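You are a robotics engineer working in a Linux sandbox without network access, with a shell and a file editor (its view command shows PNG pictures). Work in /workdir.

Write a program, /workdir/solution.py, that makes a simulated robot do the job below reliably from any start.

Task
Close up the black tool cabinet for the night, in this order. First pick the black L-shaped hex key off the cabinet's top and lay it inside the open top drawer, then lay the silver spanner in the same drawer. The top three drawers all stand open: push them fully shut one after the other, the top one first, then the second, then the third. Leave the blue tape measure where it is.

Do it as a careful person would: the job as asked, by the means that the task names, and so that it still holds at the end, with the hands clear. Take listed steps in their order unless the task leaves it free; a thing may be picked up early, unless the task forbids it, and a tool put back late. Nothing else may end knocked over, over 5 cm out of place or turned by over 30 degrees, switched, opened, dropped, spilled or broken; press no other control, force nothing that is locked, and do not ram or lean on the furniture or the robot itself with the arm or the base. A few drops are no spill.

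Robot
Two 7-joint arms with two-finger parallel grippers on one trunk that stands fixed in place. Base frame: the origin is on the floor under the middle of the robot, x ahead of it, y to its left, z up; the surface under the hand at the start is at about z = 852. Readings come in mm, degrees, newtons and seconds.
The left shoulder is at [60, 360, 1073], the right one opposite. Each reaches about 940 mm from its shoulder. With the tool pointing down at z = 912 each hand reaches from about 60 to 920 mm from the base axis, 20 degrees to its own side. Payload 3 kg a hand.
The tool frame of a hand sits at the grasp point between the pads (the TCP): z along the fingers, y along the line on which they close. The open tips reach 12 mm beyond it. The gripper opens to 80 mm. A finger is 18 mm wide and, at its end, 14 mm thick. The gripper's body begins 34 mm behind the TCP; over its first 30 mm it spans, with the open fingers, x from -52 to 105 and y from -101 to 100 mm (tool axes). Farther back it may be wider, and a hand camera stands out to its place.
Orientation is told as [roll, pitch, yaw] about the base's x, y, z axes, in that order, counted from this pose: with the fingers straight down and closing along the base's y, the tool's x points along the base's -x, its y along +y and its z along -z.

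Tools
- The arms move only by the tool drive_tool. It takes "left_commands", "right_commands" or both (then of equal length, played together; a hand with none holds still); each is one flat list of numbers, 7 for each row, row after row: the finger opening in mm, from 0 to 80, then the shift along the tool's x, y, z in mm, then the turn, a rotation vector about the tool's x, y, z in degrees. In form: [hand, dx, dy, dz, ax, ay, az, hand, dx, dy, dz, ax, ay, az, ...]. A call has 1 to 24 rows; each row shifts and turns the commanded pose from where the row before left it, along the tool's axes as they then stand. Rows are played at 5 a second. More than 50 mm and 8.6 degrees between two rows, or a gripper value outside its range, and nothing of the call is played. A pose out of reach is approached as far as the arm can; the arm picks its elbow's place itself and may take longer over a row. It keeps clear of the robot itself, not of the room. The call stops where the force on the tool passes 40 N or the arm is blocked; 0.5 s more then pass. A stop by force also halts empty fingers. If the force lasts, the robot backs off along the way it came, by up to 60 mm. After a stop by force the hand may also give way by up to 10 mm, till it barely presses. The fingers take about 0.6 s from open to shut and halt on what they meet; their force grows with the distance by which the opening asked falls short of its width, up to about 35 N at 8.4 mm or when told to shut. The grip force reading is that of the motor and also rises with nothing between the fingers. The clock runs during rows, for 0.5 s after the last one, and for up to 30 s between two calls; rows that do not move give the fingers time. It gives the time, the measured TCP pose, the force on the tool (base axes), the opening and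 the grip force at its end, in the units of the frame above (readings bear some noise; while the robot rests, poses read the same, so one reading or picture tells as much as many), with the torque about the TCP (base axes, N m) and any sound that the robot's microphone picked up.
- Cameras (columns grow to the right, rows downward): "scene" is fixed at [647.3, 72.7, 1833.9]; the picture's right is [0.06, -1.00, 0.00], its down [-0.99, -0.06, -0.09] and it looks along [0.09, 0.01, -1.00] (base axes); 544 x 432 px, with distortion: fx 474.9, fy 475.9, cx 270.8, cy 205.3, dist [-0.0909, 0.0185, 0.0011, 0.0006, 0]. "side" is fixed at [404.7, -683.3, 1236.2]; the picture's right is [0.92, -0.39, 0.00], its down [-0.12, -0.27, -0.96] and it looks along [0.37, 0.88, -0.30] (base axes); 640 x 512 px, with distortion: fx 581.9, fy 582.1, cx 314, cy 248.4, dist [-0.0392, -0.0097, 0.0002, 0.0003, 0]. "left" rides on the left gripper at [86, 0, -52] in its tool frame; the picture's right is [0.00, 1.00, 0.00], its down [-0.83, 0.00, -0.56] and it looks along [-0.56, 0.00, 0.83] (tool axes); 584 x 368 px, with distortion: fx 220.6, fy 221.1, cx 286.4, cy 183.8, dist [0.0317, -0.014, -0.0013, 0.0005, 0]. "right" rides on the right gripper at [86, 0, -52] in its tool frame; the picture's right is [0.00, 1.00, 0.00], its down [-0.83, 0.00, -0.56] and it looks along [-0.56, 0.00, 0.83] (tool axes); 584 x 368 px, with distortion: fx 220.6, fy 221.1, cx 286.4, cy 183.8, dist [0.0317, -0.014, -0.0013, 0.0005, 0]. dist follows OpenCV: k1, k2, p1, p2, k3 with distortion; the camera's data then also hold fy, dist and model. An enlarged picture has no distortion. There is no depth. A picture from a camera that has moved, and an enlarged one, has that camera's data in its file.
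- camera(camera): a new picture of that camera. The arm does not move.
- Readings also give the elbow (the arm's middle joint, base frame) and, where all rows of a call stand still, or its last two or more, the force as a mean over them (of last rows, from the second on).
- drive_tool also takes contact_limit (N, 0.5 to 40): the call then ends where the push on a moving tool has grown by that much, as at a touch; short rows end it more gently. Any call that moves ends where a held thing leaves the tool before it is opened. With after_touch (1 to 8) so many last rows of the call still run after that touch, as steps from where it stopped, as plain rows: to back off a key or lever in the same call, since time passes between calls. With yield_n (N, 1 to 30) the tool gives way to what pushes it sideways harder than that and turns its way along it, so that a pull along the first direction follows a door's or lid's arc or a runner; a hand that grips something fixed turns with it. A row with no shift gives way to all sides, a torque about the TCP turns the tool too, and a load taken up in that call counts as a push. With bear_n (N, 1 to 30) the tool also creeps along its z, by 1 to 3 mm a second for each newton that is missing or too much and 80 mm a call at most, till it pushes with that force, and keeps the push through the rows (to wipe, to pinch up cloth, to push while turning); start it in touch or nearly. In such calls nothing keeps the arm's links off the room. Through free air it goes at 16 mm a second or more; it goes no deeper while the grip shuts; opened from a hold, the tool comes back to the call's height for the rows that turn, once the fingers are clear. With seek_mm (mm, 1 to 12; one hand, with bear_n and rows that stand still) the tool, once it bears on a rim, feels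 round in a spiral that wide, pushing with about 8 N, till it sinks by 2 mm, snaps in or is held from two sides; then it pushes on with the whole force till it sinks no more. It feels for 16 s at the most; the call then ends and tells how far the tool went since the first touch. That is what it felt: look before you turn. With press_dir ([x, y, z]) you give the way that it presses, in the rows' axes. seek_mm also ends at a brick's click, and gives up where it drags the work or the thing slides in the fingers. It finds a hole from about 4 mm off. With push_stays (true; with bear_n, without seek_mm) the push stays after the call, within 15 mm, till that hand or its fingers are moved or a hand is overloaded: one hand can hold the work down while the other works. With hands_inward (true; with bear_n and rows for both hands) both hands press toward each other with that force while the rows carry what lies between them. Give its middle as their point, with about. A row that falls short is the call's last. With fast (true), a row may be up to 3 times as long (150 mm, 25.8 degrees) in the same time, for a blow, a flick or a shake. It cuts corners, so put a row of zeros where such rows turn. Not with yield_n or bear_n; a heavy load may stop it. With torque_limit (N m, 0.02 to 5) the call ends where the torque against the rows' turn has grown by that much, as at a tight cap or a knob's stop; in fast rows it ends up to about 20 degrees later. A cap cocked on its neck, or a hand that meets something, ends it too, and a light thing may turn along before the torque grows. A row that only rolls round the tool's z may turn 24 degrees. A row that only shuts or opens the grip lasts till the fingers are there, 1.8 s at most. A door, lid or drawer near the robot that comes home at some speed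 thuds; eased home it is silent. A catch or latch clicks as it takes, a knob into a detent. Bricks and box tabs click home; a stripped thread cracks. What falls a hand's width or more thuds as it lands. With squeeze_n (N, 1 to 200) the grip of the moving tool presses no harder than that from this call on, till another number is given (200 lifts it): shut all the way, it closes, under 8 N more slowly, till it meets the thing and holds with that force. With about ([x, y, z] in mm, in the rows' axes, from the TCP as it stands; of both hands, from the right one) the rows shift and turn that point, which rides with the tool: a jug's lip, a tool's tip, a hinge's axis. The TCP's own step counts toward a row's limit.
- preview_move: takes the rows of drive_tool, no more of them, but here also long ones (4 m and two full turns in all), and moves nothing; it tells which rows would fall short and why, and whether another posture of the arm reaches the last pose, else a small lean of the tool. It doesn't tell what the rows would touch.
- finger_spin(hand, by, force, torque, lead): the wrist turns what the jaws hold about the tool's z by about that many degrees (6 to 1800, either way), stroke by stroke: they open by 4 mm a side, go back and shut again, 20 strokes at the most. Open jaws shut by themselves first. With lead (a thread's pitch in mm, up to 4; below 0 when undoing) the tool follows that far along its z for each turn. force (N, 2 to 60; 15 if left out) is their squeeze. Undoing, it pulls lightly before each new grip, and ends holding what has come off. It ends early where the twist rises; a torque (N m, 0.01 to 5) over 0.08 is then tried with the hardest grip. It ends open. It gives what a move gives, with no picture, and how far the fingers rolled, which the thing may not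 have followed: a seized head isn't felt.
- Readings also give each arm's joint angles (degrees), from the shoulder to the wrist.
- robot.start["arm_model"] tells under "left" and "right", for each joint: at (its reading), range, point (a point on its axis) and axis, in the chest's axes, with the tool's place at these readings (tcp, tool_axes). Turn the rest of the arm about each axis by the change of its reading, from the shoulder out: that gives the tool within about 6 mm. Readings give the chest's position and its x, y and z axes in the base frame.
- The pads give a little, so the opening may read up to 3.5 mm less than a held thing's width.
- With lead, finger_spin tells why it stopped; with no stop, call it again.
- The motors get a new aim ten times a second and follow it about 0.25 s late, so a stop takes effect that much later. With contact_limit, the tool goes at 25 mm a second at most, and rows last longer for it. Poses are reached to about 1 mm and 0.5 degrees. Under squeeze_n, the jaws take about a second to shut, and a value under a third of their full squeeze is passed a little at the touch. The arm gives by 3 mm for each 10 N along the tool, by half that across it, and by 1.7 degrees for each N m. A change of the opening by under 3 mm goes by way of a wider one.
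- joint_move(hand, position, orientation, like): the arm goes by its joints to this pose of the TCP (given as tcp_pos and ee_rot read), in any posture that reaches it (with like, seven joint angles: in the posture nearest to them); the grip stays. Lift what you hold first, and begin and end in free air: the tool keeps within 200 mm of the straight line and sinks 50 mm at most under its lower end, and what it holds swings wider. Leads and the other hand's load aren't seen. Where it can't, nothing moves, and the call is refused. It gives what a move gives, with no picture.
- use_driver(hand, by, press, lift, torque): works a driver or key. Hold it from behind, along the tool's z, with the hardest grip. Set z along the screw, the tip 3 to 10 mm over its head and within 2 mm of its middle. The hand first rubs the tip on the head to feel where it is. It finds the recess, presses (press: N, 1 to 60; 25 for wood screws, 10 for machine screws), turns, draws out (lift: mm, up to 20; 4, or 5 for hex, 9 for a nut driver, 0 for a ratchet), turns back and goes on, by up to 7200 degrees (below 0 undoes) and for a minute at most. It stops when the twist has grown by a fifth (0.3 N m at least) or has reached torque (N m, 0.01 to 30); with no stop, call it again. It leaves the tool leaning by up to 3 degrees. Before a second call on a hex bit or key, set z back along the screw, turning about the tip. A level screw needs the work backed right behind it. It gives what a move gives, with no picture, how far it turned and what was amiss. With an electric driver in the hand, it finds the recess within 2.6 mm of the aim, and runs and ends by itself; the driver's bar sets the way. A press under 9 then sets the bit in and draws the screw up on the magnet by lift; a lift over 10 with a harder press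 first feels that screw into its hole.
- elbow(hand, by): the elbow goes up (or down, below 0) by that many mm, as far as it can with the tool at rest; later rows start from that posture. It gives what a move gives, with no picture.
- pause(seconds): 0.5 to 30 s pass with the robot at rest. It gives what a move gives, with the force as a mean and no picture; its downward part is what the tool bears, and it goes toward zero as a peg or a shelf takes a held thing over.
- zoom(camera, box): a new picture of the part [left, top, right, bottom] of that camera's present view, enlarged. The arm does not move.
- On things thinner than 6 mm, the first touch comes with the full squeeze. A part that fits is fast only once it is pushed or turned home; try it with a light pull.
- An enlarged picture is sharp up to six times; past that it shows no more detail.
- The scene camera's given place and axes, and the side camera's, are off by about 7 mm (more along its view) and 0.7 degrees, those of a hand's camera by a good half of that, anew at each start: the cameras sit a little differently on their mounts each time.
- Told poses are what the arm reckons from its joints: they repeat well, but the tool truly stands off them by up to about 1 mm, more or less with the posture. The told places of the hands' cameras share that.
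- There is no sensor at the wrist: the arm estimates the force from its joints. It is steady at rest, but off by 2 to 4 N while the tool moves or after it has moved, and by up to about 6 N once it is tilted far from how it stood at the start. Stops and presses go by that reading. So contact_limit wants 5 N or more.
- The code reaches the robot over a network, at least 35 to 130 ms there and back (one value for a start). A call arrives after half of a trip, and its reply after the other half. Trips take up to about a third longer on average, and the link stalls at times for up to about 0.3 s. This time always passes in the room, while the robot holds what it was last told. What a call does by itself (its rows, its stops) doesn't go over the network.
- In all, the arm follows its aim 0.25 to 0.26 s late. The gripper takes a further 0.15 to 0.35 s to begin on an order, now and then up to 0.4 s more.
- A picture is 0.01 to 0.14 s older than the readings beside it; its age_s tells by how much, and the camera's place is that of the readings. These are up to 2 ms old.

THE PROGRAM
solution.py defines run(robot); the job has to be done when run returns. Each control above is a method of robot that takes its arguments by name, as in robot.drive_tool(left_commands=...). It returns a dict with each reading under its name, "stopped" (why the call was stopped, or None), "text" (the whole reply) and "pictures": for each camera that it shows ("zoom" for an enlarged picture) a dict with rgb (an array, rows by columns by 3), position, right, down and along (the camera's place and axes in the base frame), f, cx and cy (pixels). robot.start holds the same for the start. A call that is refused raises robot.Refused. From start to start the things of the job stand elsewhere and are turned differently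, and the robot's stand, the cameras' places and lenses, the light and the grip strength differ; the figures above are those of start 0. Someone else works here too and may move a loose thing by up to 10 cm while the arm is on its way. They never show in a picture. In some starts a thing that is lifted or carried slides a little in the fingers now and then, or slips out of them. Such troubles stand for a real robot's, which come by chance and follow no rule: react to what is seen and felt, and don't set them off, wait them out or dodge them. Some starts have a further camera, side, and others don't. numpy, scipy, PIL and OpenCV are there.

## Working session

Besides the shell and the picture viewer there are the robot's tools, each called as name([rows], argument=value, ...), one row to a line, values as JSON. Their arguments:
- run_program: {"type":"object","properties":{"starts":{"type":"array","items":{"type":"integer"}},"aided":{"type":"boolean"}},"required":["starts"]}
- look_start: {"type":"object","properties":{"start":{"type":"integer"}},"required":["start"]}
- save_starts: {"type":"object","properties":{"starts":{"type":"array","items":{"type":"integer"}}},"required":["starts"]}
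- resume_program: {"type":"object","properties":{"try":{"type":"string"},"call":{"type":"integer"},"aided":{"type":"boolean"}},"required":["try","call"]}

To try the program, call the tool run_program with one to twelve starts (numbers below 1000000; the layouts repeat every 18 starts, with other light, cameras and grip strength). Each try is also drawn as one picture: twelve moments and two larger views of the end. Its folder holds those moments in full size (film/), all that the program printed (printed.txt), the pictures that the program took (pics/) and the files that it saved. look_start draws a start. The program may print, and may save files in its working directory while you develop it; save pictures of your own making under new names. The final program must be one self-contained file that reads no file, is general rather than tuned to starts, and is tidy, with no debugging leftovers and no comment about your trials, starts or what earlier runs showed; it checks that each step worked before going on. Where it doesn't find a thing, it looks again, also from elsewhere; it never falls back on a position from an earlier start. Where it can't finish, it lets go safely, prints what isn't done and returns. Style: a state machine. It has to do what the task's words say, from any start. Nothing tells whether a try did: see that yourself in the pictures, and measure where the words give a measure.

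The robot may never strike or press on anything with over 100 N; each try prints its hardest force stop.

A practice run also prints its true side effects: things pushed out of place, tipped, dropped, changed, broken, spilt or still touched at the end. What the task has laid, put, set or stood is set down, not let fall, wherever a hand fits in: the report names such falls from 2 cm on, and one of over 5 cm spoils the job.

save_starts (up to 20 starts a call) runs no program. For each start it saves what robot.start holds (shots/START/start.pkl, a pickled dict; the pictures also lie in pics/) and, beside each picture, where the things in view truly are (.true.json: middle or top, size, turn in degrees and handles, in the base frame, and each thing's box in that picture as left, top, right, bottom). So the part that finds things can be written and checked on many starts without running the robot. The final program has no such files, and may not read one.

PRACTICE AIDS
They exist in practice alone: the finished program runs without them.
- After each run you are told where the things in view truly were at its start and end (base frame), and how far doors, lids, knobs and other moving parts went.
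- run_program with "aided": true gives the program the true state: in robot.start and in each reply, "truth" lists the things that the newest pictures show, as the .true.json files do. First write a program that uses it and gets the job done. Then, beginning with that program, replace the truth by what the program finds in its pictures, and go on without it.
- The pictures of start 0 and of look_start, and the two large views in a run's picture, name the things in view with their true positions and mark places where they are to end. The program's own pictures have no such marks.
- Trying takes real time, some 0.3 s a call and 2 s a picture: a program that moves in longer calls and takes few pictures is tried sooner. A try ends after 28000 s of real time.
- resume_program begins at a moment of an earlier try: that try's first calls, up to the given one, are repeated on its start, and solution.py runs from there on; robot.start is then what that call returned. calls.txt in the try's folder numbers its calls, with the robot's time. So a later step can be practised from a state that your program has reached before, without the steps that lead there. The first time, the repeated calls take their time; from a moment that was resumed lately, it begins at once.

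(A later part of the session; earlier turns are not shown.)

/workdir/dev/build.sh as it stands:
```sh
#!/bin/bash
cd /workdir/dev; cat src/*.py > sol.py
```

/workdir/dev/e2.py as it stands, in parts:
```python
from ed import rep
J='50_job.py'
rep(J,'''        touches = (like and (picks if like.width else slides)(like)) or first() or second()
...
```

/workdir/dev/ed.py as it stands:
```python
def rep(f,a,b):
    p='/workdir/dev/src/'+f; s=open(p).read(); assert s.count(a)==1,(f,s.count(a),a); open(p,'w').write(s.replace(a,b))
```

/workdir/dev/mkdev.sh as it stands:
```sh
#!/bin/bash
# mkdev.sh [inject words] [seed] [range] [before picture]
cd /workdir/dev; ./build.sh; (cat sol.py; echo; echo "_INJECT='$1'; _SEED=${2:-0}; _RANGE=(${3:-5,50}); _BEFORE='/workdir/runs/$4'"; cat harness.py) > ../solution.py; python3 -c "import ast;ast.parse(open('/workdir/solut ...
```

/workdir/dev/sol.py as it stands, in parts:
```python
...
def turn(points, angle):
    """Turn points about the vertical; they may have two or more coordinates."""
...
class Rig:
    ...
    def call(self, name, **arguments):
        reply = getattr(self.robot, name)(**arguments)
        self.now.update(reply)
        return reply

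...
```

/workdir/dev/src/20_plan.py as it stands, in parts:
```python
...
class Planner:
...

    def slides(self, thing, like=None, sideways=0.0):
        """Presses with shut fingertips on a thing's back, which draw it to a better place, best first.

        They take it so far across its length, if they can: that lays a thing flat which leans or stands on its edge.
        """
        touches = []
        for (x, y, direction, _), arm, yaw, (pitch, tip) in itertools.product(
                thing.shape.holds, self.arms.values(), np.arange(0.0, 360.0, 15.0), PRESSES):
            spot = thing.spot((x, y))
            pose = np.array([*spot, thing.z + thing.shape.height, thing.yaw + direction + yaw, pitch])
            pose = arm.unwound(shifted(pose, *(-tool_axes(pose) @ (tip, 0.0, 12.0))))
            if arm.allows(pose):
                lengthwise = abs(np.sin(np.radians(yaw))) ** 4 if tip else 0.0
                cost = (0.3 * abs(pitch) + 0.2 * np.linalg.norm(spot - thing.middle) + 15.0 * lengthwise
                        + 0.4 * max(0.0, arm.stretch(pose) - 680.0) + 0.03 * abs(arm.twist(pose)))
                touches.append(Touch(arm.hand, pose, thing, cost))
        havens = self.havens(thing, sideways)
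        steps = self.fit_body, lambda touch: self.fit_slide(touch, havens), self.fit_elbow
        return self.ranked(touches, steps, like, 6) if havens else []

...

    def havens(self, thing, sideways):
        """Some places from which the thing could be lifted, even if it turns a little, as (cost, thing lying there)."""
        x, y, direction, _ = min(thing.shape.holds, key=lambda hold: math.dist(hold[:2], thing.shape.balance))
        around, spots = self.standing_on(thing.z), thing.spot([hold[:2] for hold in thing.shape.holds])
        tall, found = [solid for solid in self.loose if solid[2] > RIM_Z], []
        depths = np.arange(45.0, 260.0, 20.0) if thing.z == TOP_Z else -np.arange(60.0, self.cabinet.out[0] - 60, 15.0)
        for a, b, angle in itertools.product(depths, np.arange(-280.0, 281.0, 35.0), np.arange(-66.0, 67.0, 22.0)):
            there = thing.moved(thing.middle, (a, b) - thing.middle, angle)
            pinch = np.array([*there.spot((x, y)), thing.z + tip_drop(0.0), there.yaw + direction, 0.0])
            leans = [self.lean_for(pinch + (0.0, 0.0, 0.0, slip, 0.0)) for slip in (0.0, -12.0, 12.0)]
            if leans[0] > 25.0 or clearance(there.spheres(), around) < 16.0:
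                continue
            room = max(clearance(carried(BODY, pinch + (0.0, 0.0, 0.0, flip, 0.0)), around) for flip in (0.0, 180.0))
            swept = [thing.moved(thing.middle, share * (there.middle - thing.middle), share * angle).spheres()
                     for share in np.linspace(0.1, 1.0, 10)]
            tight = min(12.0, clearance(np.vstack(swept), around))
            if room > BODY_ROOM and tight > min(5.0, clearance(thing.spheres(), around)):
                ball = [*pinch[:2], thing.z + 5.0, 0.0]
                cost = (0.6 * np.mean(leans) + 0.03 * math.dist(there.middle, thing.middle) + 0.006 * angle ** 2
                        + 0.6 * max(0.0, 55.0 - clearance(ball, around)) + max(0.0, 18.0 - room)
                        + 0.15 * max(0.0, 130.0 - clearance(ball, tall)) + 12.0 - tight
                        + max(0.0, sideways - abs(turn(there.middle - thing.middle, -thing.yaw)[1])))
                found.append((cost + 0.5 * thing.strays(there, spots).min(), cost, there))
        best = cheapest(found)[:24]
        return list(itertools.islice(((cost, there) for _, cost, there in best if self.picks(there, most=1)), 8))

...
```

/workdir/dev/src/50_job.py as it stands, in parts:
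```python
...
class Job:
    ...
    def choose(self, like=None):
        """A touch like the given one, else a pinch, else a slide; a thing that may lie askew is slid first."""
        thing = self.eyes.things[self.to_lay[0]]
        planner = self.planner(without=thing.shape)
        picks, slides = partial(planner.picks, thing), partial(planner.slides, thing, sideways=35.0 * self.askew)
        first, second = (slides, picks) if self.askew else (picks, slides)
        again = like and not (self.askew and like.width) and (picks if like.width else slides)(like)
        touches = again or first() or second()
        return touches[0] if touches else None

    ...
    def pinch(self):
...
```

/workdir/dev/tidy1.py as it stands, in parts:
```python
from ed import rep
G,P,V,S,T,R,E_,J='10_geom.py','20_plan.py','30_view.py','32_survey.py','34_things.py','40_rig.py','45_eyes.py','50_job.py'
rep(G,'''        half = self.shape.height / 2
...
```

resume_program(try="020_start64", call=128, aided=true)

```text
start 64: the program ran to its end; ended at 410 s after 134 calls; force stops 0; side effects: none; picture: runs/024_start64/film.png
truly, at the start (base frame, mm): large hex key middle [855.0, 196.0, 965.0], turned -167.0 degrees; top tool cabinet drawer inside top [731.0, -50.0, 852.0], turned -90.0 degrees; spanner middle [900.0, -57.0, 964.0], turned -57.0 degrees; top tool cabinet drawer middle [641.0, -50.0, 872.0], slid to 220.0 (shut 0.0, open 375.0); second tool cabinet drawer middle [761.0, -50.0, 779.0], slid to 100.0 (shut 0.0, open 375.0); third tool cabinet drawer middle [761.0, -50.0, 685.0], slid to 100.0 (shut 0.0, open 375.0); tape measure middle [980.0, 147.0, 993.0], turned 180.0 degrees
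truly, at the end (base frame, mm): large hex key middle [652.0, 95.0, 857.0], turned 162.0 degrees; top tool cabinet drawer inside top [731.0, -50.0, 852.0], turned -90.0 degrees; spanner middle [635.0, -211.0, 856.0], turned 41.0 degrees; top tool cabinet drawer middle [641.0, -50.0, 872.0], slid to 220.0 (shut 0.0, open 375.0); second tool cabinet drawer middle [761.0, -50.0, 779.0], slid to 100.0 (shut 0.0, open 375.0); third tool cabinet drawer middle [761.0, -50.0, 685.0], slid to 100.0 (shut 0.0, open 375.0)
truly, parts that move: top tool cabinet drawer slides from 0 (shut) to 375 (open) mm: 220 at the start, 220 to 220.1 on the way, 220 at the end; second tool cabinet drawer slides from 0 (shut) to 375 (open) mm: 100 at the start, 100 to 100 on the way, 100 at the end; third tool cabinet drawer slides from 0 (shut) to 375 (open) mm: 100 at the start, 100 to 100 on the way, 100 at the end; fourth tool cabinet drawer slides from 0 (shut) to 375 (open) mm: 0 at the start, 0 to 0 on the way, 0 at the end
['stopped', 'text', 't', 'left_tcp_pos', 'left_ee_rot', 'left_wrist_force', 'left_moment', 'left_finger_gap', 'left_gripper_force', 'left_joint angles', 'left_elbow', 'right_tcp_pos', 'right_ee_rot', 'right_wrist_force', 'right_moment', 'right_finger_gap', 'right_gripper_force', 'right_joint angles', 'right_elbow', 'chest position', 'chest axes', 'taken', 'truth', 'pictures', 'arm_model'] ['right']
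Not done: the top drawer isn't shut; the second drawer isn't shut; the third drawer isn't shut.
LOCA SURV SURV SEEK APPR AIM SLID AIM APPR AIM SLID AIM APPR AIM SLID AIM APPR AIM PINC CARR LAY CONF STOP
```

```bash
cd /workdir/dev; grep -v ' J p' ../runs/024_start64/log.txt | grep -v -e tape -e CAB -e 'FIND None' -e 'FIND hex'| sed -n '12,110p' | cut -c1-130 | sed 's/ q\[[^]]*\]//'
```

```text
  #27 pic4 zoom scene key[-78 145 857]y162 ner[-124 -160 864]y59
  FIND spanner s1.3 [-137 -172] 240 z852 err[-20.8 4.9] -179.6
== APPROACH t232 call27
  PLAN SLIDE right [-141 -173 875 15 20] sw0.0 open0.0 cost30 -> [-108 -68 875 -7 20] n1 2.6s
== AIM t244 call32
  #33 pic5 camera right key[-78 145 857]y162 ner[-124 -160 864]y59
  FIND spanner s0.9 [-132 -175] 240 z852 err[-20.5 -1.0] -178.9
  PLAN SLIDE right [-141 -173 875 15 20] sw0.0 open0.0 cost35 -> [-108 -33 875 -7 20] n1 1.4s
  #35 t249 r 3 p[-116.8 -167.0 969.7 14.4 20.0] F[-2 -1 2] g0.0   
  #36 t251 r 9 p[-140.2 -173.4 899.2 14.5 20.0] F[-1 -1 2] g0.0   
== SLIDE t252 call37
  #38 t254 r 5 p[-140.0 -173.5 885.4 14.8 20.0] F[-1 -1 2] g0.0  stopped in row 5 (right hand): CONTACT 
  TOUCH 10.0 F[-1.3 -1.4 2.1]
  #40 t256 r 1 p[-140.7 -173.4 885.4 14.8 20.0] F[-1 -1 4] g0.0   
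  #41 t262 r 24 p[-108.0 -34.0 885.6 -7.7 19.9] F[-3 -4 7] g0.0   
  #43 t266 r 10 p[-107.4 -33.9 995.1 -7.6 20.0] F[-1 0 2] g0.0   
  #44 t268 r 3 p[-107.6 -33.6 995.8 -7.7 19.9] F[-1 1 2] g79.8   
== AIM t269 call45
  #46 pic6 camera right key[-78 145 857]y162 ner[-88 -30 864]y39
  FIND spanner s1.5 [-28 9] 32 z852 err[70.8 -7.9] -7.1
== APPROACH t269 call46
  PLAN SLIDE left [-67 -10 873 -13 0] sw0.0 open0.0 cost182 -> [-95 23 873 -32 0] n1 10.7s
== AIM t298 call59
  #60 pic7 camera left key[-79 145 857]y163 ner[-88 -30 864]y40
  FIND spanner s1.3 [-39 -4] 32 z852 err[54.2 -11.1] -7.6
  PLAN SLIDE left [-67 -16 873 -13 0] sw0.0 open0.0 cost172 -> [-90 17 873 -33 0] n1 1.6s
  #62 t302 l 3 p[-67.3 -10.2 971.7 -12.6 -0.1] F[0 -1 0] g0.0   
  #63 t305 l 9 p[-67.1 -15.7 897.5 -13.1 -0.1] F[0 -1 2] g0.0   
== SLIDE t306 call64
  #65 t308 l 5 p[-66.9 -16.2 887.2 -13.1 0.1] F[-1 -0 1] g0.0  stopped in row 5 (left hand): CONTACT 
  TOUCH 14.3 F[-1.6 -0.6 0.6]
  #67 t309 l 1 p[-68.0 -15.7 886.9 -13.1 -0.2] F[-1 -2 4] g0.0   
  #68 t312 l 10 p[-89.5 16.8 885.5 -32.9 0.1] F[0 -2 2] g0.0   
  #70 t316 l 10 p[-89.4 16.8 996.5 -32.9 0.3] F[-0 -0 0] g0.0   
  #71 t318 l 3 p[-89.5 16.8 996.4 -32.9 0.4] F[-1 -1 0] g79.8   
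== AIM t319 call72
  #73 pic8 camera left key[-79 145 857]y163 ner[-97 -18 856]y41
  FIND spanner s3.7 [-99 -19] 43 z852 err[-2.3 1.0] 2.3
== APPROACH t319 call73
  PLAN SLIDE right [-99 -19 873 43 0] sw0.0 open0.0 cost17 -> [-106 -71 873 43 0] n1 4.5s
== AIM t343 call86
  #87 pic9 camera right key[-79 145 857]y163 ner[-97 -18 856]y41
  FIND spanner s3.7 [-98 -17] 41 z852 err[0.1 1.7] 0.8
  PLAN SLIDE right [-98 -17 873 41 0] sw0.0 open0.0 cost19 -> [-92 -71 873 41 0] n1 1.2s
  #89 t347 r 3 p[-99.4 -19.5 972.2 42.4 0.1] F[-1 -1 1] g0.0   
  #90 t350 r 9 p[-97.6 -17.3 896.5 41.0 -0.1] F[-1 -2 3] g0.0   
== SLIDE t351 call91
  #92 t352 r 4 p[-97.0 -17.3 877.3 41.0 -0.1] F[-0 -1 2] g0.0   
  #93 t356 r 15 p[-96.9 -17.3 870.5 41.0 0.2] F[-2 -1 2] g0.0  stopped in row 14 (right hand): CONTACT 
  TOUCH -2.5 F[-1.7 -1.1 2.3]
  #95 t358 r 1 p[-97.7 -17.3 870.5 41.0 0.2] F[-0 -1 4] g0.0   
  #96 t361 r 10 p[-91.9 -71.4 870.4 41.1 -0.1] F[-3 -0 5] g0.0   
  #98 t365 r 11 p[-92.5 -71.2 993.6 41.0 -0.3] F[-1 -1 -0] g0.0   
  #99 t367 r 3 p[-92.0 -71.1 993.3 41.0 -0.3] F[-2 -1 1] g80.1   
== AIM t368 call100
  #101 pic10 camera right key[-77 145 857]y162 ner[-91 -69 856]y43
  FIND spanner s3.7 [-93 -68] 44 z852 err[-0.2 1.6] 0.3
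== APPROACH t368 call101
  PLAN pick right [-93 -68 865 44 -5] sw0.0 open39.0 cost25 -> [-93 -160 865 42 -5] n3 0.3s
== AIM t372 call103
  #104 pic11 camera right key[-78 145 857]y162 ner[-92 -69 856]y43
  FIND spanner s3.6 [-92 -68] 44 z852 err[0.5 1.7] 0.5
  PLAN pick right [-92 -68 865 44 -5] sw0.0 open39.0 cost27 -> [-93 -160 865 42 -5] n3 0.2s
  #106 t374 r 3 p[-97.2 -72.9 963.0 43.3 -4.9] F[-1 -1 2] g38.8   
  #107 t377 r 9 p[-91.8 -67.2 889.1 43.8 -5.2] F[-2 -1 3] g38.8   
  #109 pic12 camera right key[-77 145 857]y162 ner[-92 -69 856]y43
  HAS_LEFT False spanner s3.6 [-92 -68] 44 z852 err[0.5 1.7] 0.5
== PINCH t378 call109
  #110 t380 r 5 p[-92.0 -68.1 868.3 43.8 -4.8] F[-0 -0 2] g38.8   
  #111 t382 r 14 p[-92.0 -67.9 865.1 43.8 -4.8] F[0 1 2] g38.8  stopped in row 10 (right hand): CONTACT 
  TOUCH 0.6 F[-0.1 1.2 0.8]
  #113 t385 r 3 p[-92.2 -67.1 865.4 43.8 -4.8] F[-0 1 1] g12.6   
== CARRY t386 call114
  #115 t388 r 4 p[-92.0 -67.6 896.6 43.8 -5.2] F[-2 1 -1] g12.6   
== LAY t390 call117
  #118 t391 r 6 p[-93.4 -159.8 869.0 42.2 -5.3] F[-0 -1 1] g12.6   
  #119 t394 r 15 p[-93.8 -160.3 865.3 41.7 -4.9] F[-2 -1 1] g12.6  stopped in row 9 (right hand): CONTACT 
  TOUCH 0.6 F[-2.0 -0.9 1.6]
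  #121 t396 r 1 p[-93.3 -159.7 865.7 41.8 -4.8] F[-2 -1 1] g12.6   
  #122 t397 r 3 p[-93.3 -160.0 865.7 41.8 -4.9] F[-2 -1 1] g34.6   
  #123 t400 r 11 p[-94.1 -159.8 997.2 41.8 -4.9] F[-1 -0 0] g34.6   
  #124 t402 r 3 p[-94.1 -159.8 997.1 41.8 -4.9] F[-2 -1 1] g79.8   
== CONFIRM t403 call125
  #126 pic13 camera right key[-77 145 857]y162 ner[-93 -161 856]y41
  FIND spanner s3.8 [-94 -161] 42 z852 err[-0.4 1.0] 0.5
== STOP
  #132 pic14 zoom scene key[-77 145 857]y162 ner[-93 -161 856]y41
Not done: the top drawer isn't shut; the second drawer isn't shut; the third drawer isn't shut.
```

```bash
cd /workdir/dev; cat > e3.py <<'E'
from ed import rep
P='20_plan.py'
rep(P,'def slides(self, thing, like=None, sideways=0.0):','def slides(self, thing, like=None, askew=False):')
rep(P,'''        They take it so far across its length, if they can: that lays a thing flat which leans or stands on its edge.
''','''        A thing that is askew, leaning or on its edge, is drawn across its length, which lays it flat.
''')
rep(P,'self.havens(thing, sideways)','self.havens(thing, askew)')
rep(P,'def havens(self, thing, sideways):','def havens(self, thing, askew):')
rep(P,'''                ball = [*pinch[:2], thing.z + 5.0, 0.0]
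''','''                ball = [*pinch[:2], thing.z + 5.0, 0.0]
                along, across = np.abs(turn(there.middle - thing.middle, -thing.yaw))
''')
rep(P,'''                        + max(0.0, sideways - abs(turn(there.middle - thing.middle, -thing.yaw)[1])))
''','''                        + askew * (max(0.0, 35.0 - across) + 0.5 * max(0.0, along - across / 2)))
''')
rep('50_job.py','sideways=35.0 * self.askew','askew=self.askew')
E
python3 e3.py; ./mkdev.sh "resume noshut spanner blind" 1 "0,0" 020_start64/pics/012_scene; python3 lint.py
```

```text
attrs never read set()
1829 lines; over 120: 0 max 120
```

resume_program(try="020_start64", call=128, aided=true)

```text
start 64: the program ran to its end; ended at 401 s after 126 calls; force stops 0; side effects: none; picture: runs/025_start64/film.png
truly, at the start (base frame, mm): large hex key middle [855.0, 196.0, 965.0], turned -167.0 degrees; top tool cabinet drawer inside top [731.0, -50.0, 852.0], turned -90.0 degrees; spanner middle [900.0, -57.0, 964.0], turned -57.0 degrees; top tool cabinet drawer middle [641.0, -50.0, 872.0], slid to 220.0 (shut 0.0, open 375.0); second tool cabinet drawer middle [761.0, -50.0, 779.0], slid to 100.0 (shut 0.0, open 375.0); third tool cabinet drawer middle [761.0, -50.0, 685.0], slid to 100.0 (shut 0.0, open 375.0); tape measure middle [980.0, 147.0, 993.0], turned 180.0 degrees
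truly, at the end (base frame, mm): large hex key middle [574.0, 95.0, 857.0], turned 162.0 degrees; top tool cabinet drawer inside top [653.0, -50.0, 852.0], turned -90.0 degrees; spanner middle [570.0, -70.0, 856.0], turned 55.0 degrees; top tool cabinet drawer middle [563.0, -50.0, 872.0], slid to 298.4 (shut 0.0, open 375.0); second tool cabinet drawer middle [761.0, -50.0, 779.0], slid to 100.0 (shut 0.0, open 375.0); third tool cabinet drawer middle [761.0, -50.0, 685.0], slid to 100.0 (shut 0.0, open 375.0)
truly, parts that move: top tool cabinet drawer slides from 0 (shut) to 375 (open) mm: 220 at the start, 220 to 298.4 on the way, 298.4 at the end; second tool cabinet drawer slides from 0 (shut) to 375 (open) mm: 100 at the start, 100 to 100 on the way, 100 at the end; third tool cabinet drawer slides from 0 (shut) to 375 (open) mm: 100 at the start, 100 to 100 on the way, 100 at the end; fourth tool cabinet drawer slides from 0 (shut) to 375 (open) mm: 0 at the start, 0 to 0 on the way, 0 at the end
['stopped', 'text', 't', 'left_tcp_pos', 'left_ee_rot', 'left_wrist_force', 'left_moment', 'left_finger_gap', 'left_gripper_force', 'left_joint angles', 'left_elbow', 'right_tcp_pos', 'right_ee_rot', 'right_wrist_force', 'right_moment', 'right_finger_gap', 'right_gripper_force', 'right_joint angles', 'right_elbow', 'chest position', 'chest axes', 'taken', 'truth', 'pictures', 'arm_model'] ['right']
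Not done: the top drawer isn't shut; the second drawer isn't shut; the third drawer isn't shut.
LOCA SURV SURV SEEK APPR AIM SLID AIM APPR AIM SLID AIM APPR WIDE SEEK APPR AIM PINC CARR LAY CONF STOP
```

```bash
cd /workdir/dev; cat > key.sh <<'E'
#!/bin/bash
# key.sh RUN from to : the gist of a log
sed -n "${2:-1},${3:-9999}p" ../runs/$1/log.txt | grep -E '^==|PLAN|TOUCH|NEW|DROP|HAS_LEFT|pic[0-9]+ camera (left|right)|force|REFUSED|preview|broke' | sed -E 's/ call[0-9]+//; s/#[0-9]+ pic[0-9]+ camera //; s/ sw[-0-9.]+//; s/ F\[[^]]*\]//; s/ q\[[^]]*\]//' | awk '/^==/{printf "\n%s",$2; next}{$1=$1; printf " | %s",$0}' | cut -c1-${4:-230}; echo
E
chmod +x key.sh; ./key.sh 025_start64; ./mkdev.sh "rain noshut blind" 2 "-60,110,3"
```

```text
LOCATE
SURVEY | right key[-68 147 857]y163 ner[-112 -158 864]y60
SURVEY | right key[-80 143 857]y163 ner[-124 -162 864]y60
SEEK | NEW False 0.98 spanner s0.1 [-103 -92] 65 z960 err[69.7 17.1] 5.7 | NEW True 1.99 spanner s0.2 [-135 -172] 240 z852 err[-19.9 3.5] -179.3
APPROACH | PLAN SLIDE right [-132 -163 875 30 20] open0.0 cost40 -> [-97 -166 875 8 20] n1 15.8s
AIM | right key[-79 145 857]y162 ner[-124 -160 864]y59 | PLAN SLIDE right [-132 -163 875 30 20] open0.0 cost40 -> [-97 -166 875 8 20] n1 1.5s
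SLIDE | TOUCH 11.1
AIM | right key[-78 145 857]y162 ner[-110 -163 856]y59
APPROACH | PLAN SLIDE right [-113 -166 875 29 20] open0.0 cost51 -> [-111 -107 875 7 20] n1 1.9s
AIM | right key[-79 145 857]y162 ner[-109 -163 856]y59 | PLAN SLIDE right [-113 -166 875 29 20] open0.0 cost50 -> [-111 -107 875 7 20] n1 1.2s
SLIDE | TOUCH -2.7
AIM | right key[-77 145 857]y162 ner[-107 -109 856]y54
APPROACH | PLAN None
WIDEN
SEEK
APPROACH | PLAN pick right [-175 -86 865 54 10] open39.0 cost16 -> [-147 0 865 54 10] n3 0.7s
AIM | right key[-155 144 857]y162 ner[-184 -110 856]y54 | PLAN pick right [-170 -89 865 54 5] open39.0 cost12 -> [-143 0 865 54 5] n3 0.5s | right key[-155 144 857]y162 ner[-184 -110 856]y54 | HAS_LEFT False spanner s4.2 [-185 -11
PINCH | TOUCH 0.5
CARRY
LAY | TOUCH 0.7
CONFIRM | right key[-155 144 857]y162 ner[-159 -21 856]y55
STOP
```

run_program(starts=[1,3,8,13], aided=true)

```text
start 1: the program ran to its end; ended at 686 s after 426 calls; force stops 0; side effects: none; picture: runs/026_start1/film.png
truly, at the start (base frame, mm): large hex key middle [855.0, 169.0, 965.0], turned -53.0 degrees; top tool cabinet drawer inside top [731.0, 50.0, 852.0], turned -90.0 degrees; spanner middle [812.0, -130.0, 964.0], turned 68.0 degrees; top tool cabinet drawer middle [641.0, 50.0, 872.0], slid to 220.0 (shut 0.0, open 375.0); second tool cabinet drawer middle [761.0, 50.0, 779.0], slid to 100.0 (shut 0.0, open 375.0); third tool cabinet drawer middle [761.0, 50.0, 685.0], slid to 100.0 (shut 0.0, open 375.0)
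truly, at the end (base frame, mm): large hex key middle [619.0, 8.0, 857.0], turned -67.0 degrees; top tool cabinet drawer inside top [731.0, 50.0, 852.0], turned -90.0 degrees; spanner middle [643.0, 124.0, 856.0], turned 138.0 degrees; top tool cabinet drawer middle [641.0, 50.0, 872.0], slid to 219.9 (shut 0.0, open 375.0); second tool cabinet drawer middle [761.0, 50.0, 779.0], slid to 100.0 (shut 0.0, open 375.0); third tool cabinet drawer middle [761.0, 50.0, 685.0], slid to 100.0 (shut 0.0, open 375.0)
truly, parts that move: top tool cabinet drawer slides from 0 (shut) to 375 (open) mm: 220 at the start, 219.9 to 220 on the way, 219.9 at the end; second tool cabinet drawer slides from 0 (shut) to 375 (open) mm: 100 at the start, 100 to 100 on the way, 100 at the end; third tool cabinet drawer slides from 0 (shut) to 375 (open) mm: 100 at the start, 100 to 100 on the way, 100 at the end; fourth tool cabinet drawer slides from 0 (shut) to 375 (open) mm: 0 at the start, 0 to 0 on the way, 0 at the end
Not done: the top drawer isn't shut; the second drawer isn't shut; the third drawer isn't shut.
LOCA SURV SEEK APPR AIM PINC CARR RECO SEEK APPR AIM SLID AIM APPR AIM PINC CARR RECO SEEK APPR AIM SLID AIM APPR AIM PINC CARR LAY CONF APPR AIM PINC CARR RECO SEEK APPR AIM SLID AIM APPR AIM PINC CARR RECO SEEK APPR AIM SLID AIM APPR AIM PINC CARR RECO SEEK APPR AIM SLID AIM SEEK APPR AIM SLID AIM APPR AIM PINC CARR LAY CONF STOP

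start 3: the program ran to its end; ended at 501 s after 323 calls; force stops 0; side effects: hex key was dropped, not set down; picture: runs/026_start3/film.png
truly, at the start (base frame, mm): large hex key middle [918.0, 264.0, 965.0], turned 133.0 degrees; top tool cabinet drawer inside top [781.0, 0.0, 852.0], turned -90.0 degrees; spanner middle [857.0, -38.0, 964.0], turned 112.0 degrees; top tool cabinet drawer middle [691.0, 0.0, 872.0], slid to 220.0 (shut 0.0, open 375.0); second tool cabinet drawer middle [811.0, 0.0, 779.0], slid to 100.0 (shut 0.0, open 375.0); third tool cabinet drawer middle [811.0, 0.0, 685.0], slid to 100.0 (shut 0.0, open 375.0)
truly, at the end (base frame, mm): large hex key middle [665.0, 118.0, 857.0], turned -57.0 degrees; top tool cabinet drawer inside top [642.0, 0.0, 852.0], turned -90.0 degrees; spanner middle [609.0, -197.0, 856.0], turned 91.0 degrees; top tool cabinet drawer middle [552.0, 0.0, 872.0], slid to 359.3 (shut 0.0, open 375.0); second tool cabinet drawer middle [811.0, 0.0, 779.0], slid to 100.0 (shut 0.0, open 375.0); third tool cabinet drawer middle [811.0, 0.0, 685.0], slid to 100.0 (shut 0.0, open 375.0)
truly, parts that move: top tool cabinet drawer slides from 0 (shut) to 375 (open) mm: 220 at the start, 220 to 359.3 on the way, 359.3 at the end; second tool cabinet drawer slides from 0 (shut) to 375 (open) mm: 100 at the start, 100 to 100 on the way, 100 at the end; third tool cabinet drawer slides from 0 (shut) to 375 (open) mm: 100 at the start, 100 to 100 on the way, 100 at the end
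Not done: the top drawer isn't shut; the second drawer isn't shut; the third drawer isn't shut. The hex key left the hand and wasn't seen again.
LOCA SURV SEEK APPR AIM SLID AIM APPR AIM PINC CARR RECO SEEK APPR WIDE SEEK SEEK WIDE SEEK SEEK WIDE APPR AIM SLID AIM APPR AIM SLID AIM APPR AIM PINC CARR LAY CONF STOP

start 8: the program ran to its end; ended at 701 s after 451 calls; force stops 0; side effects: large hex key was let fall 5 cm into its place; picture: runs/026_start8/film.png
truly, at the start (base frame, mm): large hex key middle [647.0, 460.0, 965.0], turned 19.0 degrees; top tool cabinet drawer inside top [694.0, 270.0, 852.0], turned -45.0 degrees; spanner middle [894.0, 247.0, 964.0], turned -73.0 degrees; top tool cabinet drawer middle [630.0, 206.0, 872.0], slid to 220.0 (shut 0.0, open 375.0); second tool cabinet drawer middle [715.0, 291.0, 779.0], slid to 100.0 (shut 0.0, open 375.0); third tool cabinet drawer middle [715.0, 291.0, 685.0], slid to 100.0 (shut 0.0, open 375.0)
truly, at the end (base frame, mm): large hex key middle [650.0, 185.0, 857.0], turned 33.0 degrees; top tool cabinet drawer inside top [694.0, 270.0, 852.0], turned -45.0 degrees; spanner middle [584.0, 230.0, 856.0], turned -152.0 degrees; top tool cabinet drawer middle [630.0, 206.0, 872.0], slid to 219.8 (shut 0.0, open 375.0); second tool cabinet drawer middle [715.0, 291.0, 779.0], slid to 100.0 (shut 0.0, open 375.0); third tool cabinet drawer middle [715.0, 291.0, 685.0], slid to 100.0 (shut 0.0, open 375.0)
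truly, parts that move: top tool cabinet drawer slides from 0 (shut) to 375 (open) mm: 220 at the start, 219.8 to 220 on the way, 219.8 at the end; second tool cabinet drawer slides from 0 (shut) to 375 (open) mm: 100 at the start, 100 to 100 on the way, 100 at the end; third tool cabinet drawer slides from 0 (shut) to 375 (open) mm: 100 at the start, 100 to 100 on the way, 100 at the end; fourth tool cabinet drawer slides from 0 (shut) to 375 (open) mm: 0 at the start, 0 to 0 on the way, 0 at the end
Not done: the top drawer isn't shut; the second drawer isn't shut; the third drawer isn't shut.
LOCA SURV SEEK APPR AIM PINC CARR RECO SEEK APPR AIM SLID AIM APPR AIM PINC CARR RECO SEEK APPR AIM SLID AIM APPR AIM PINC CARR RECO SEEK APPR AIM SLID AIM APPR AIM PINC CARR LAY CONF APPR AIM SLID AIM APPR AIM PINC CARR RECO SEEK APPR AIM SLID AIM APPR AIM SLID AIM APPR AIM PINC CARR RECO SEEK APPR AIM SLID AIM APPR AIM PINC CARR RECO SEEK APPR AIM SLID AIM APPR AIM PINC CARR LAY CONF STOP

start 13: the program ran to its end; ended at 746 s after 498 calls; force stops 1, the hardest at 40 N; side effects: none; picture: runs/026_start13/film.png
truly, at the start (base frame, mm): large hex key middle [953.0, 199.0, 965.0], turned 18.0 degrees; top tool cabinet drawer inside top [681.0, 50.0, 852.0], turned -90.0 degrees; spanner middle [789.0, -111.0, 964.0], turned -168.0 degrees; top tool cabinet drawer middle [591.0, 50.0, 872.0], slid to 220.0 (shut 0.0, open 375.0); second tool cabinet drawer middle [711.0, 50.0, 779.0], slid to 100.0 (shut 0.0, open 375.0); tape measure middle [930.0, -39.0, 993.0], turned 180.0 degrees
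truly, at the end (base frame, mm): large hex key middle [578.0, -8.0, 857.0], turned -180.0 degrees; top tool cabinet drawer inside top [681.0, 50.0, 852.0], turned -90.0 degrees; spanner middle [580.0, -155.0, 856.0], turned -137.0 degrees; top tool cabinet drawer middle [591.0, 50.0, 872.0], slid to 219.9 (shut 0.0, open 375.0); second tool cabinet drawer middle [711.0, 50.0, 779.0], slid to 100.0 (shut 0.0, open 375.0); third tool cabinet drawer middle [711.0, 50.0, 685.0], slid to 100.0 (shut 0.0, open 375.0)
truly, parts that move: top tool cabinet drawer slides from 0 (shut) to 375 (open) mm: 220 at the start, 219.9 to 220 on the way, 219.9 at the end; second tool cabinet drawer slides from 0 (shut) to 375 (open) mm: 100 at the start, 100 to 100 on the way, 100 at the end; third tool cabinet drawer slides from 0 (shut) to 375 (open) mm: 100 at the start, 100 to 100 on the way, 100 at the end
Not done: the top drawer isn't shut; the second drawer isn't shut; the third drawer isn't shut.
LOCA SURV SEEK APPR AIM SLID AIM APPR AIM PINC CARR RECO SEEK APPR AIM SLID AIM APPR AIM PINC CARR RECO APPR AIM PINC CARR RECO APPR AIM PINC CARR RECO APPR AIM PINC CARR LAY CONF APPR AIM PINC CARR RECO SEEK APPR AIM SLID AIM APPR AIM PINC CARR RECO SEEK APPR AIM SLID AIM APPR AIM PINC CARR RECO SEEK APPR AIM SLID AIM APPR AIM PINC CARR RECO SEEK APPR AIM SLID AIM APPR AIM APPR AIM SLID AIM APPR AIM PINC CARR LAY CONF STOP
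```

```bash
cd /workdir/dev; python3 rain.py 026 -a; grep -h NEW ../runs/026*/log.txt
```

```text
026_start1 L62 key ('74 84 965', '-47') OK SE new AP AI SL AI AP AI PI CA 
026_start1 L140 key ('-149 38 857', '-90') OK SE new AP AI SL AI AP AI PI CA 
026_start1 L269 ner ('39 -166 964', '96') OK SE new AP AI SL AI AP AI PI CA 
026_start1 L348 ner ('35 -139 970', '127') OK SE new AP AI SL AI AP AI PI CA 
026_start1 L426 ner ('42 -132 970', '153') OK SE new AP AI SL AI SE AP AI SL AI AP AI PI CA 
026_start13 L90 key ('-77 49 857', '151') OK SE new AP AI SL AI AP AI PI CA 
026_start13 L163 key ('-85 -60 857', '162') OK AP AI PI CA 
026_start13 L191 key ('-106 -152 857', '175') OK AP AI PI CA 
026_start13 L226 key ('-105 -152 857', '176') OK AP AI PI CA 
026_start13 L304 ner ('111 -161 964', '-157') OK SE new AP AI SL AI AP AI PI CA 
026_start13 L383 ner ('113 -160 964', '-113') OK SE new AP AI SL AI AP AI PI CA 
026_start13 L459 ner ('50 -225 964', '-94') OK SE new AP AI SL AI AP AI PI CA 
026_start13 L536 ner ('13 -184 972', '-127') OK SE new AP AI SL AI AP AI AP AI SL AI AP AI PI CA 
026_start3 L93 key ('25 118 857', '-57') FAIL SE new AP WI SE SE WI SE SE WI AP AI SL AI AP AI SL AI AP AI PI CA 
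026_start8 L55 key ('-32 10 857', '-124') OK SE new AP AI SL AI AP AI PI CA 
026_start8 L130 key ('22 -23 965', '114') OK SE new AP AI SL AI AP AI PI CA 
026_start8 L207 key ('-92 9 857', '-77') OK SE new AP AI SL AI AP AI PI CA 
026_start8 L346 ner ('57 -119 969', '-153') OK SE new AP AI SL AI AP AI SL AI AP AI PI CA 
026_start8 L449 ner ('86 48 964', '138') OK SE new AP AI SL AI AP AI PI CA 
026_start8 L523 ner ('20 65 969', '100') OK SE new AP AI SL AI AP AI PI CA 
{('key', 'flat', True): 9, ('ner', 'flat', True): 5, ('ner', 'odd', True): 5, ('key', 'flat', False): 1}
  NEW True 2.62 hex key s0.2 [26 104] 315 z960 err[2.7 -2.4] 1.9
  NEW False 0.20 hex key s0.0 [291 328] 0 z960 err[-282.1 490.0] 89.9
  NEW True 3.44 hex key s0.3 [-131 91] 270 z852 err[-3.0 24.9] -0.1
  NEW True 4.06 spanner s0.5 [38 -162] 95 z960 err[3.9 0.6] -1.1
  NEW True 3.56 spanner s0.4 [35 -140] 125 z960 err[-0.5 0.3] -2.1
  NEW True 3.43 spanner s0.4 [42 -131] 155 z960 err[0.6 -0.7] 1.9
  NEW False 2.35 hex key s0.2 [-49 14] 150 z960 err[8.4 21.9] -1.0
  NEW True 2.99 hex key s0.3 [-39 8] 150 z852 err[-3.5 22.2] -1.0
  NEW True 2.26 spanner s0.3 [112 -155] 205 z960 err[-3.5 -5.1] 2.1
  NEW True 2.85 spanner s0.3 [113 -156] 245 z960 err[-3.4 -1.2] -1.9
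  NEW True 3.35 spanner s0.4 [50 -222] 265 z960 err[-3.0 0.4] -1.0
  NEW True 3.31 spanner s0.4 [13 -182] 235 z960 err[-1.7 -0.5] 2.0
  NEW False 1.37 hex key s0.1 [-30 111] 305 z960 err[25.8 -31.4] 2.1
  NEW True 1.47 hex key s0.1 [-21 149] 305 z852 err[-1.2 -3.2] 2.1
  NEW False 2.22 hex key s0.2 [-102 111] 305 z960 err[30.8 -23.9] 2.1
  NEW False 2.72 hex key s0.2 [-287 267] 270 z852 err[-209.5 -126.2] -32.9
  NEW False 0.37 hex key s0.0 [-5 168] 95 z960 err[-4.4 142.1] 152.1
  NEW False 2.94 hex key s0.3 [-344 181] 90 z852 err[-198.6 -132.3] 147.1
  NEW False 2.59 hex key s0.2 [-26 42] 235 z960 err[20.1 4.8] -1.2
  NEW True 2.53 hex key s0.2 [-18 62] 235 z852 err[-1.0 0.2] -1.2
  NEW True 2.33 hex key s0.2 [55 -63] 115 z960 err[0.0 4.8] 0.9
  NEW False 0.77 hex key s0.1 [-116 33] 280 z960 err[21.4 -2.0] -3.0
  NEW True 2.52 hex key s0.2 [-122 54] 285 z852 err[-0.7 0.2] 2.0
  NEW True 4.01 spanner s0.5 [56 -117] 205 z960 err[0.1 -2.2] -2.0
  NEW True 3.84 spanner s0.5 [86 49] 140 z960 err[1.3 -0.4] 1.9
  NEW True 3.85 spanner s0.5 [20 68] 100 z960 err[2.9 -0.5] -0.1
```

```bash
cd /workdir/dev; cp -r src src_v21; ./build.sh; python3 lint.py; wc -l sol.py; cat src/45_eyes.py
```

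```text
attrs never read set()
1829 lines; over 120: 0 max 120
1828 sol.py
class Eyes:
    """Takes pictures and keeps what they showed: the cabinet's place and where the things lie."""

    def __init__(self, rig):
        self.rig, self.survey, self.things = rig, Survey(), {}
        self.scene = self.view("scene", rig.robot.start["pictures"]["scene"])

    def view(self, camera, picture):
        view = View(camera, picture, self.survey.mount(camera))
        for hand in HANDS:
            if hand == camera:
                view.show_fingers(*self.rig.frame(hand), self.rig.gap(hand))
            else:
                view.hide(self.rig.spheres(hand))
        return view

    def look(self, camera):
        return self.view(camera, self.rig.robot.camera(camera=camera)["pictures"][camera])

    def close_up(self, a0, a1, z):
        """The scene camera's enlarged picture of a stretch of the cabinet, over its whole width."""
        corners = np.array([(a, b, z) for a in (a0, a1) for b in (-HALF_WIDTH, HALF_WIDTH)])
        pixels = np.clip(self.scene.project(self.rig.cabinet.to_base(corners)), 0.0, self.scene.grey.shape[::-1])
        low, high = pixels.min(axis=0).astype(int), pixels.max(axis=0).astype(int)
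        if (high - low).min() < 40:
            return self.look("scene")
        reply = self.rig.robot.zoom(camera="scene", box=[*low.tolist(), *high.tolist()])
        return self.view("scene", reply["pictures"]["zoom"])

    def measure(self, view, leeway, with_drawer=False):
        """Refine the cabinet's place from a picture."""
        self.survey.add(view.without(self.rig.cabinet, self.things.values()), leeway, with_drawer)
        self.rig.refer_to(self.survey.cabinet())

    def note_pull(self, distance):
        """The top drawer has come out by so much more, with what lies in it."""
        self.survey.drawn += distance
        self.rig.refer_to(self.survey.cabinet())
        for thing in self.things.values():
            if thing.z == FLOOR_Z:
                thing.at = thing.at - (distance, 0.0)

    def others(self, shape):
        return [thing for thing in self.things.values() if thing.shape is not shape]

    def has_left(self, hand, thing):
        view = self.look(hand).without(self.rig.cabinet, self.others(thing.shape))
        return STENCILS[thing.shape].has_left(view, self.rig.cabinet, thing)

    def scan_change(self, wanted, z, middle):
        """Search a surface for a fallen thing by what has changed there since the start; tells whether it is there."""
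        cabinet, drawn = self.rig.cabinet, self.survey.drawn if z == FLOOR_Z else 0.0
        view = self.look("scene").without(cabinet, self.others(wanted))
        thing = STENCILS[wanted].find_new(self.scene, view, cabinet, z, middle, drawn)
        if thing:
            self.things[wanted] = thing
        return bool(thing)

    def scan(self, view, wanted, z, middle, reach):
        """Search a surface round a place for a thing, and note any others that show; tells whether it is there."""
        cabinet = self.rig.cabinet
        if z == TOP_Z:
            tape, old = find_tape(view, cabinet), self.things.get(TAPE)
            if tape and tape.score > (1.3 if old else 1.0) and (not old or np.linalg.norm(tape.at - old.at) > 30.0):
                self.things[TAPE] = tape
        found = False
        for shape in (SPANNER, KEY):
            old = self.things.get(shape)
            if shape is wanted or not old or old.z == z:
                brighter = [thing for thing in self.others(shape) if thing.shape is not KEY]
                thing = STENCILS[shape].find(view.without(cabinet, brighter), cabinet, z, middle, reach)
                if thing and thing.score > (1.0 if shape is wanted else 1.6):
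                    self.things[shape], found = thing, found or shape is wanted
        return found
```

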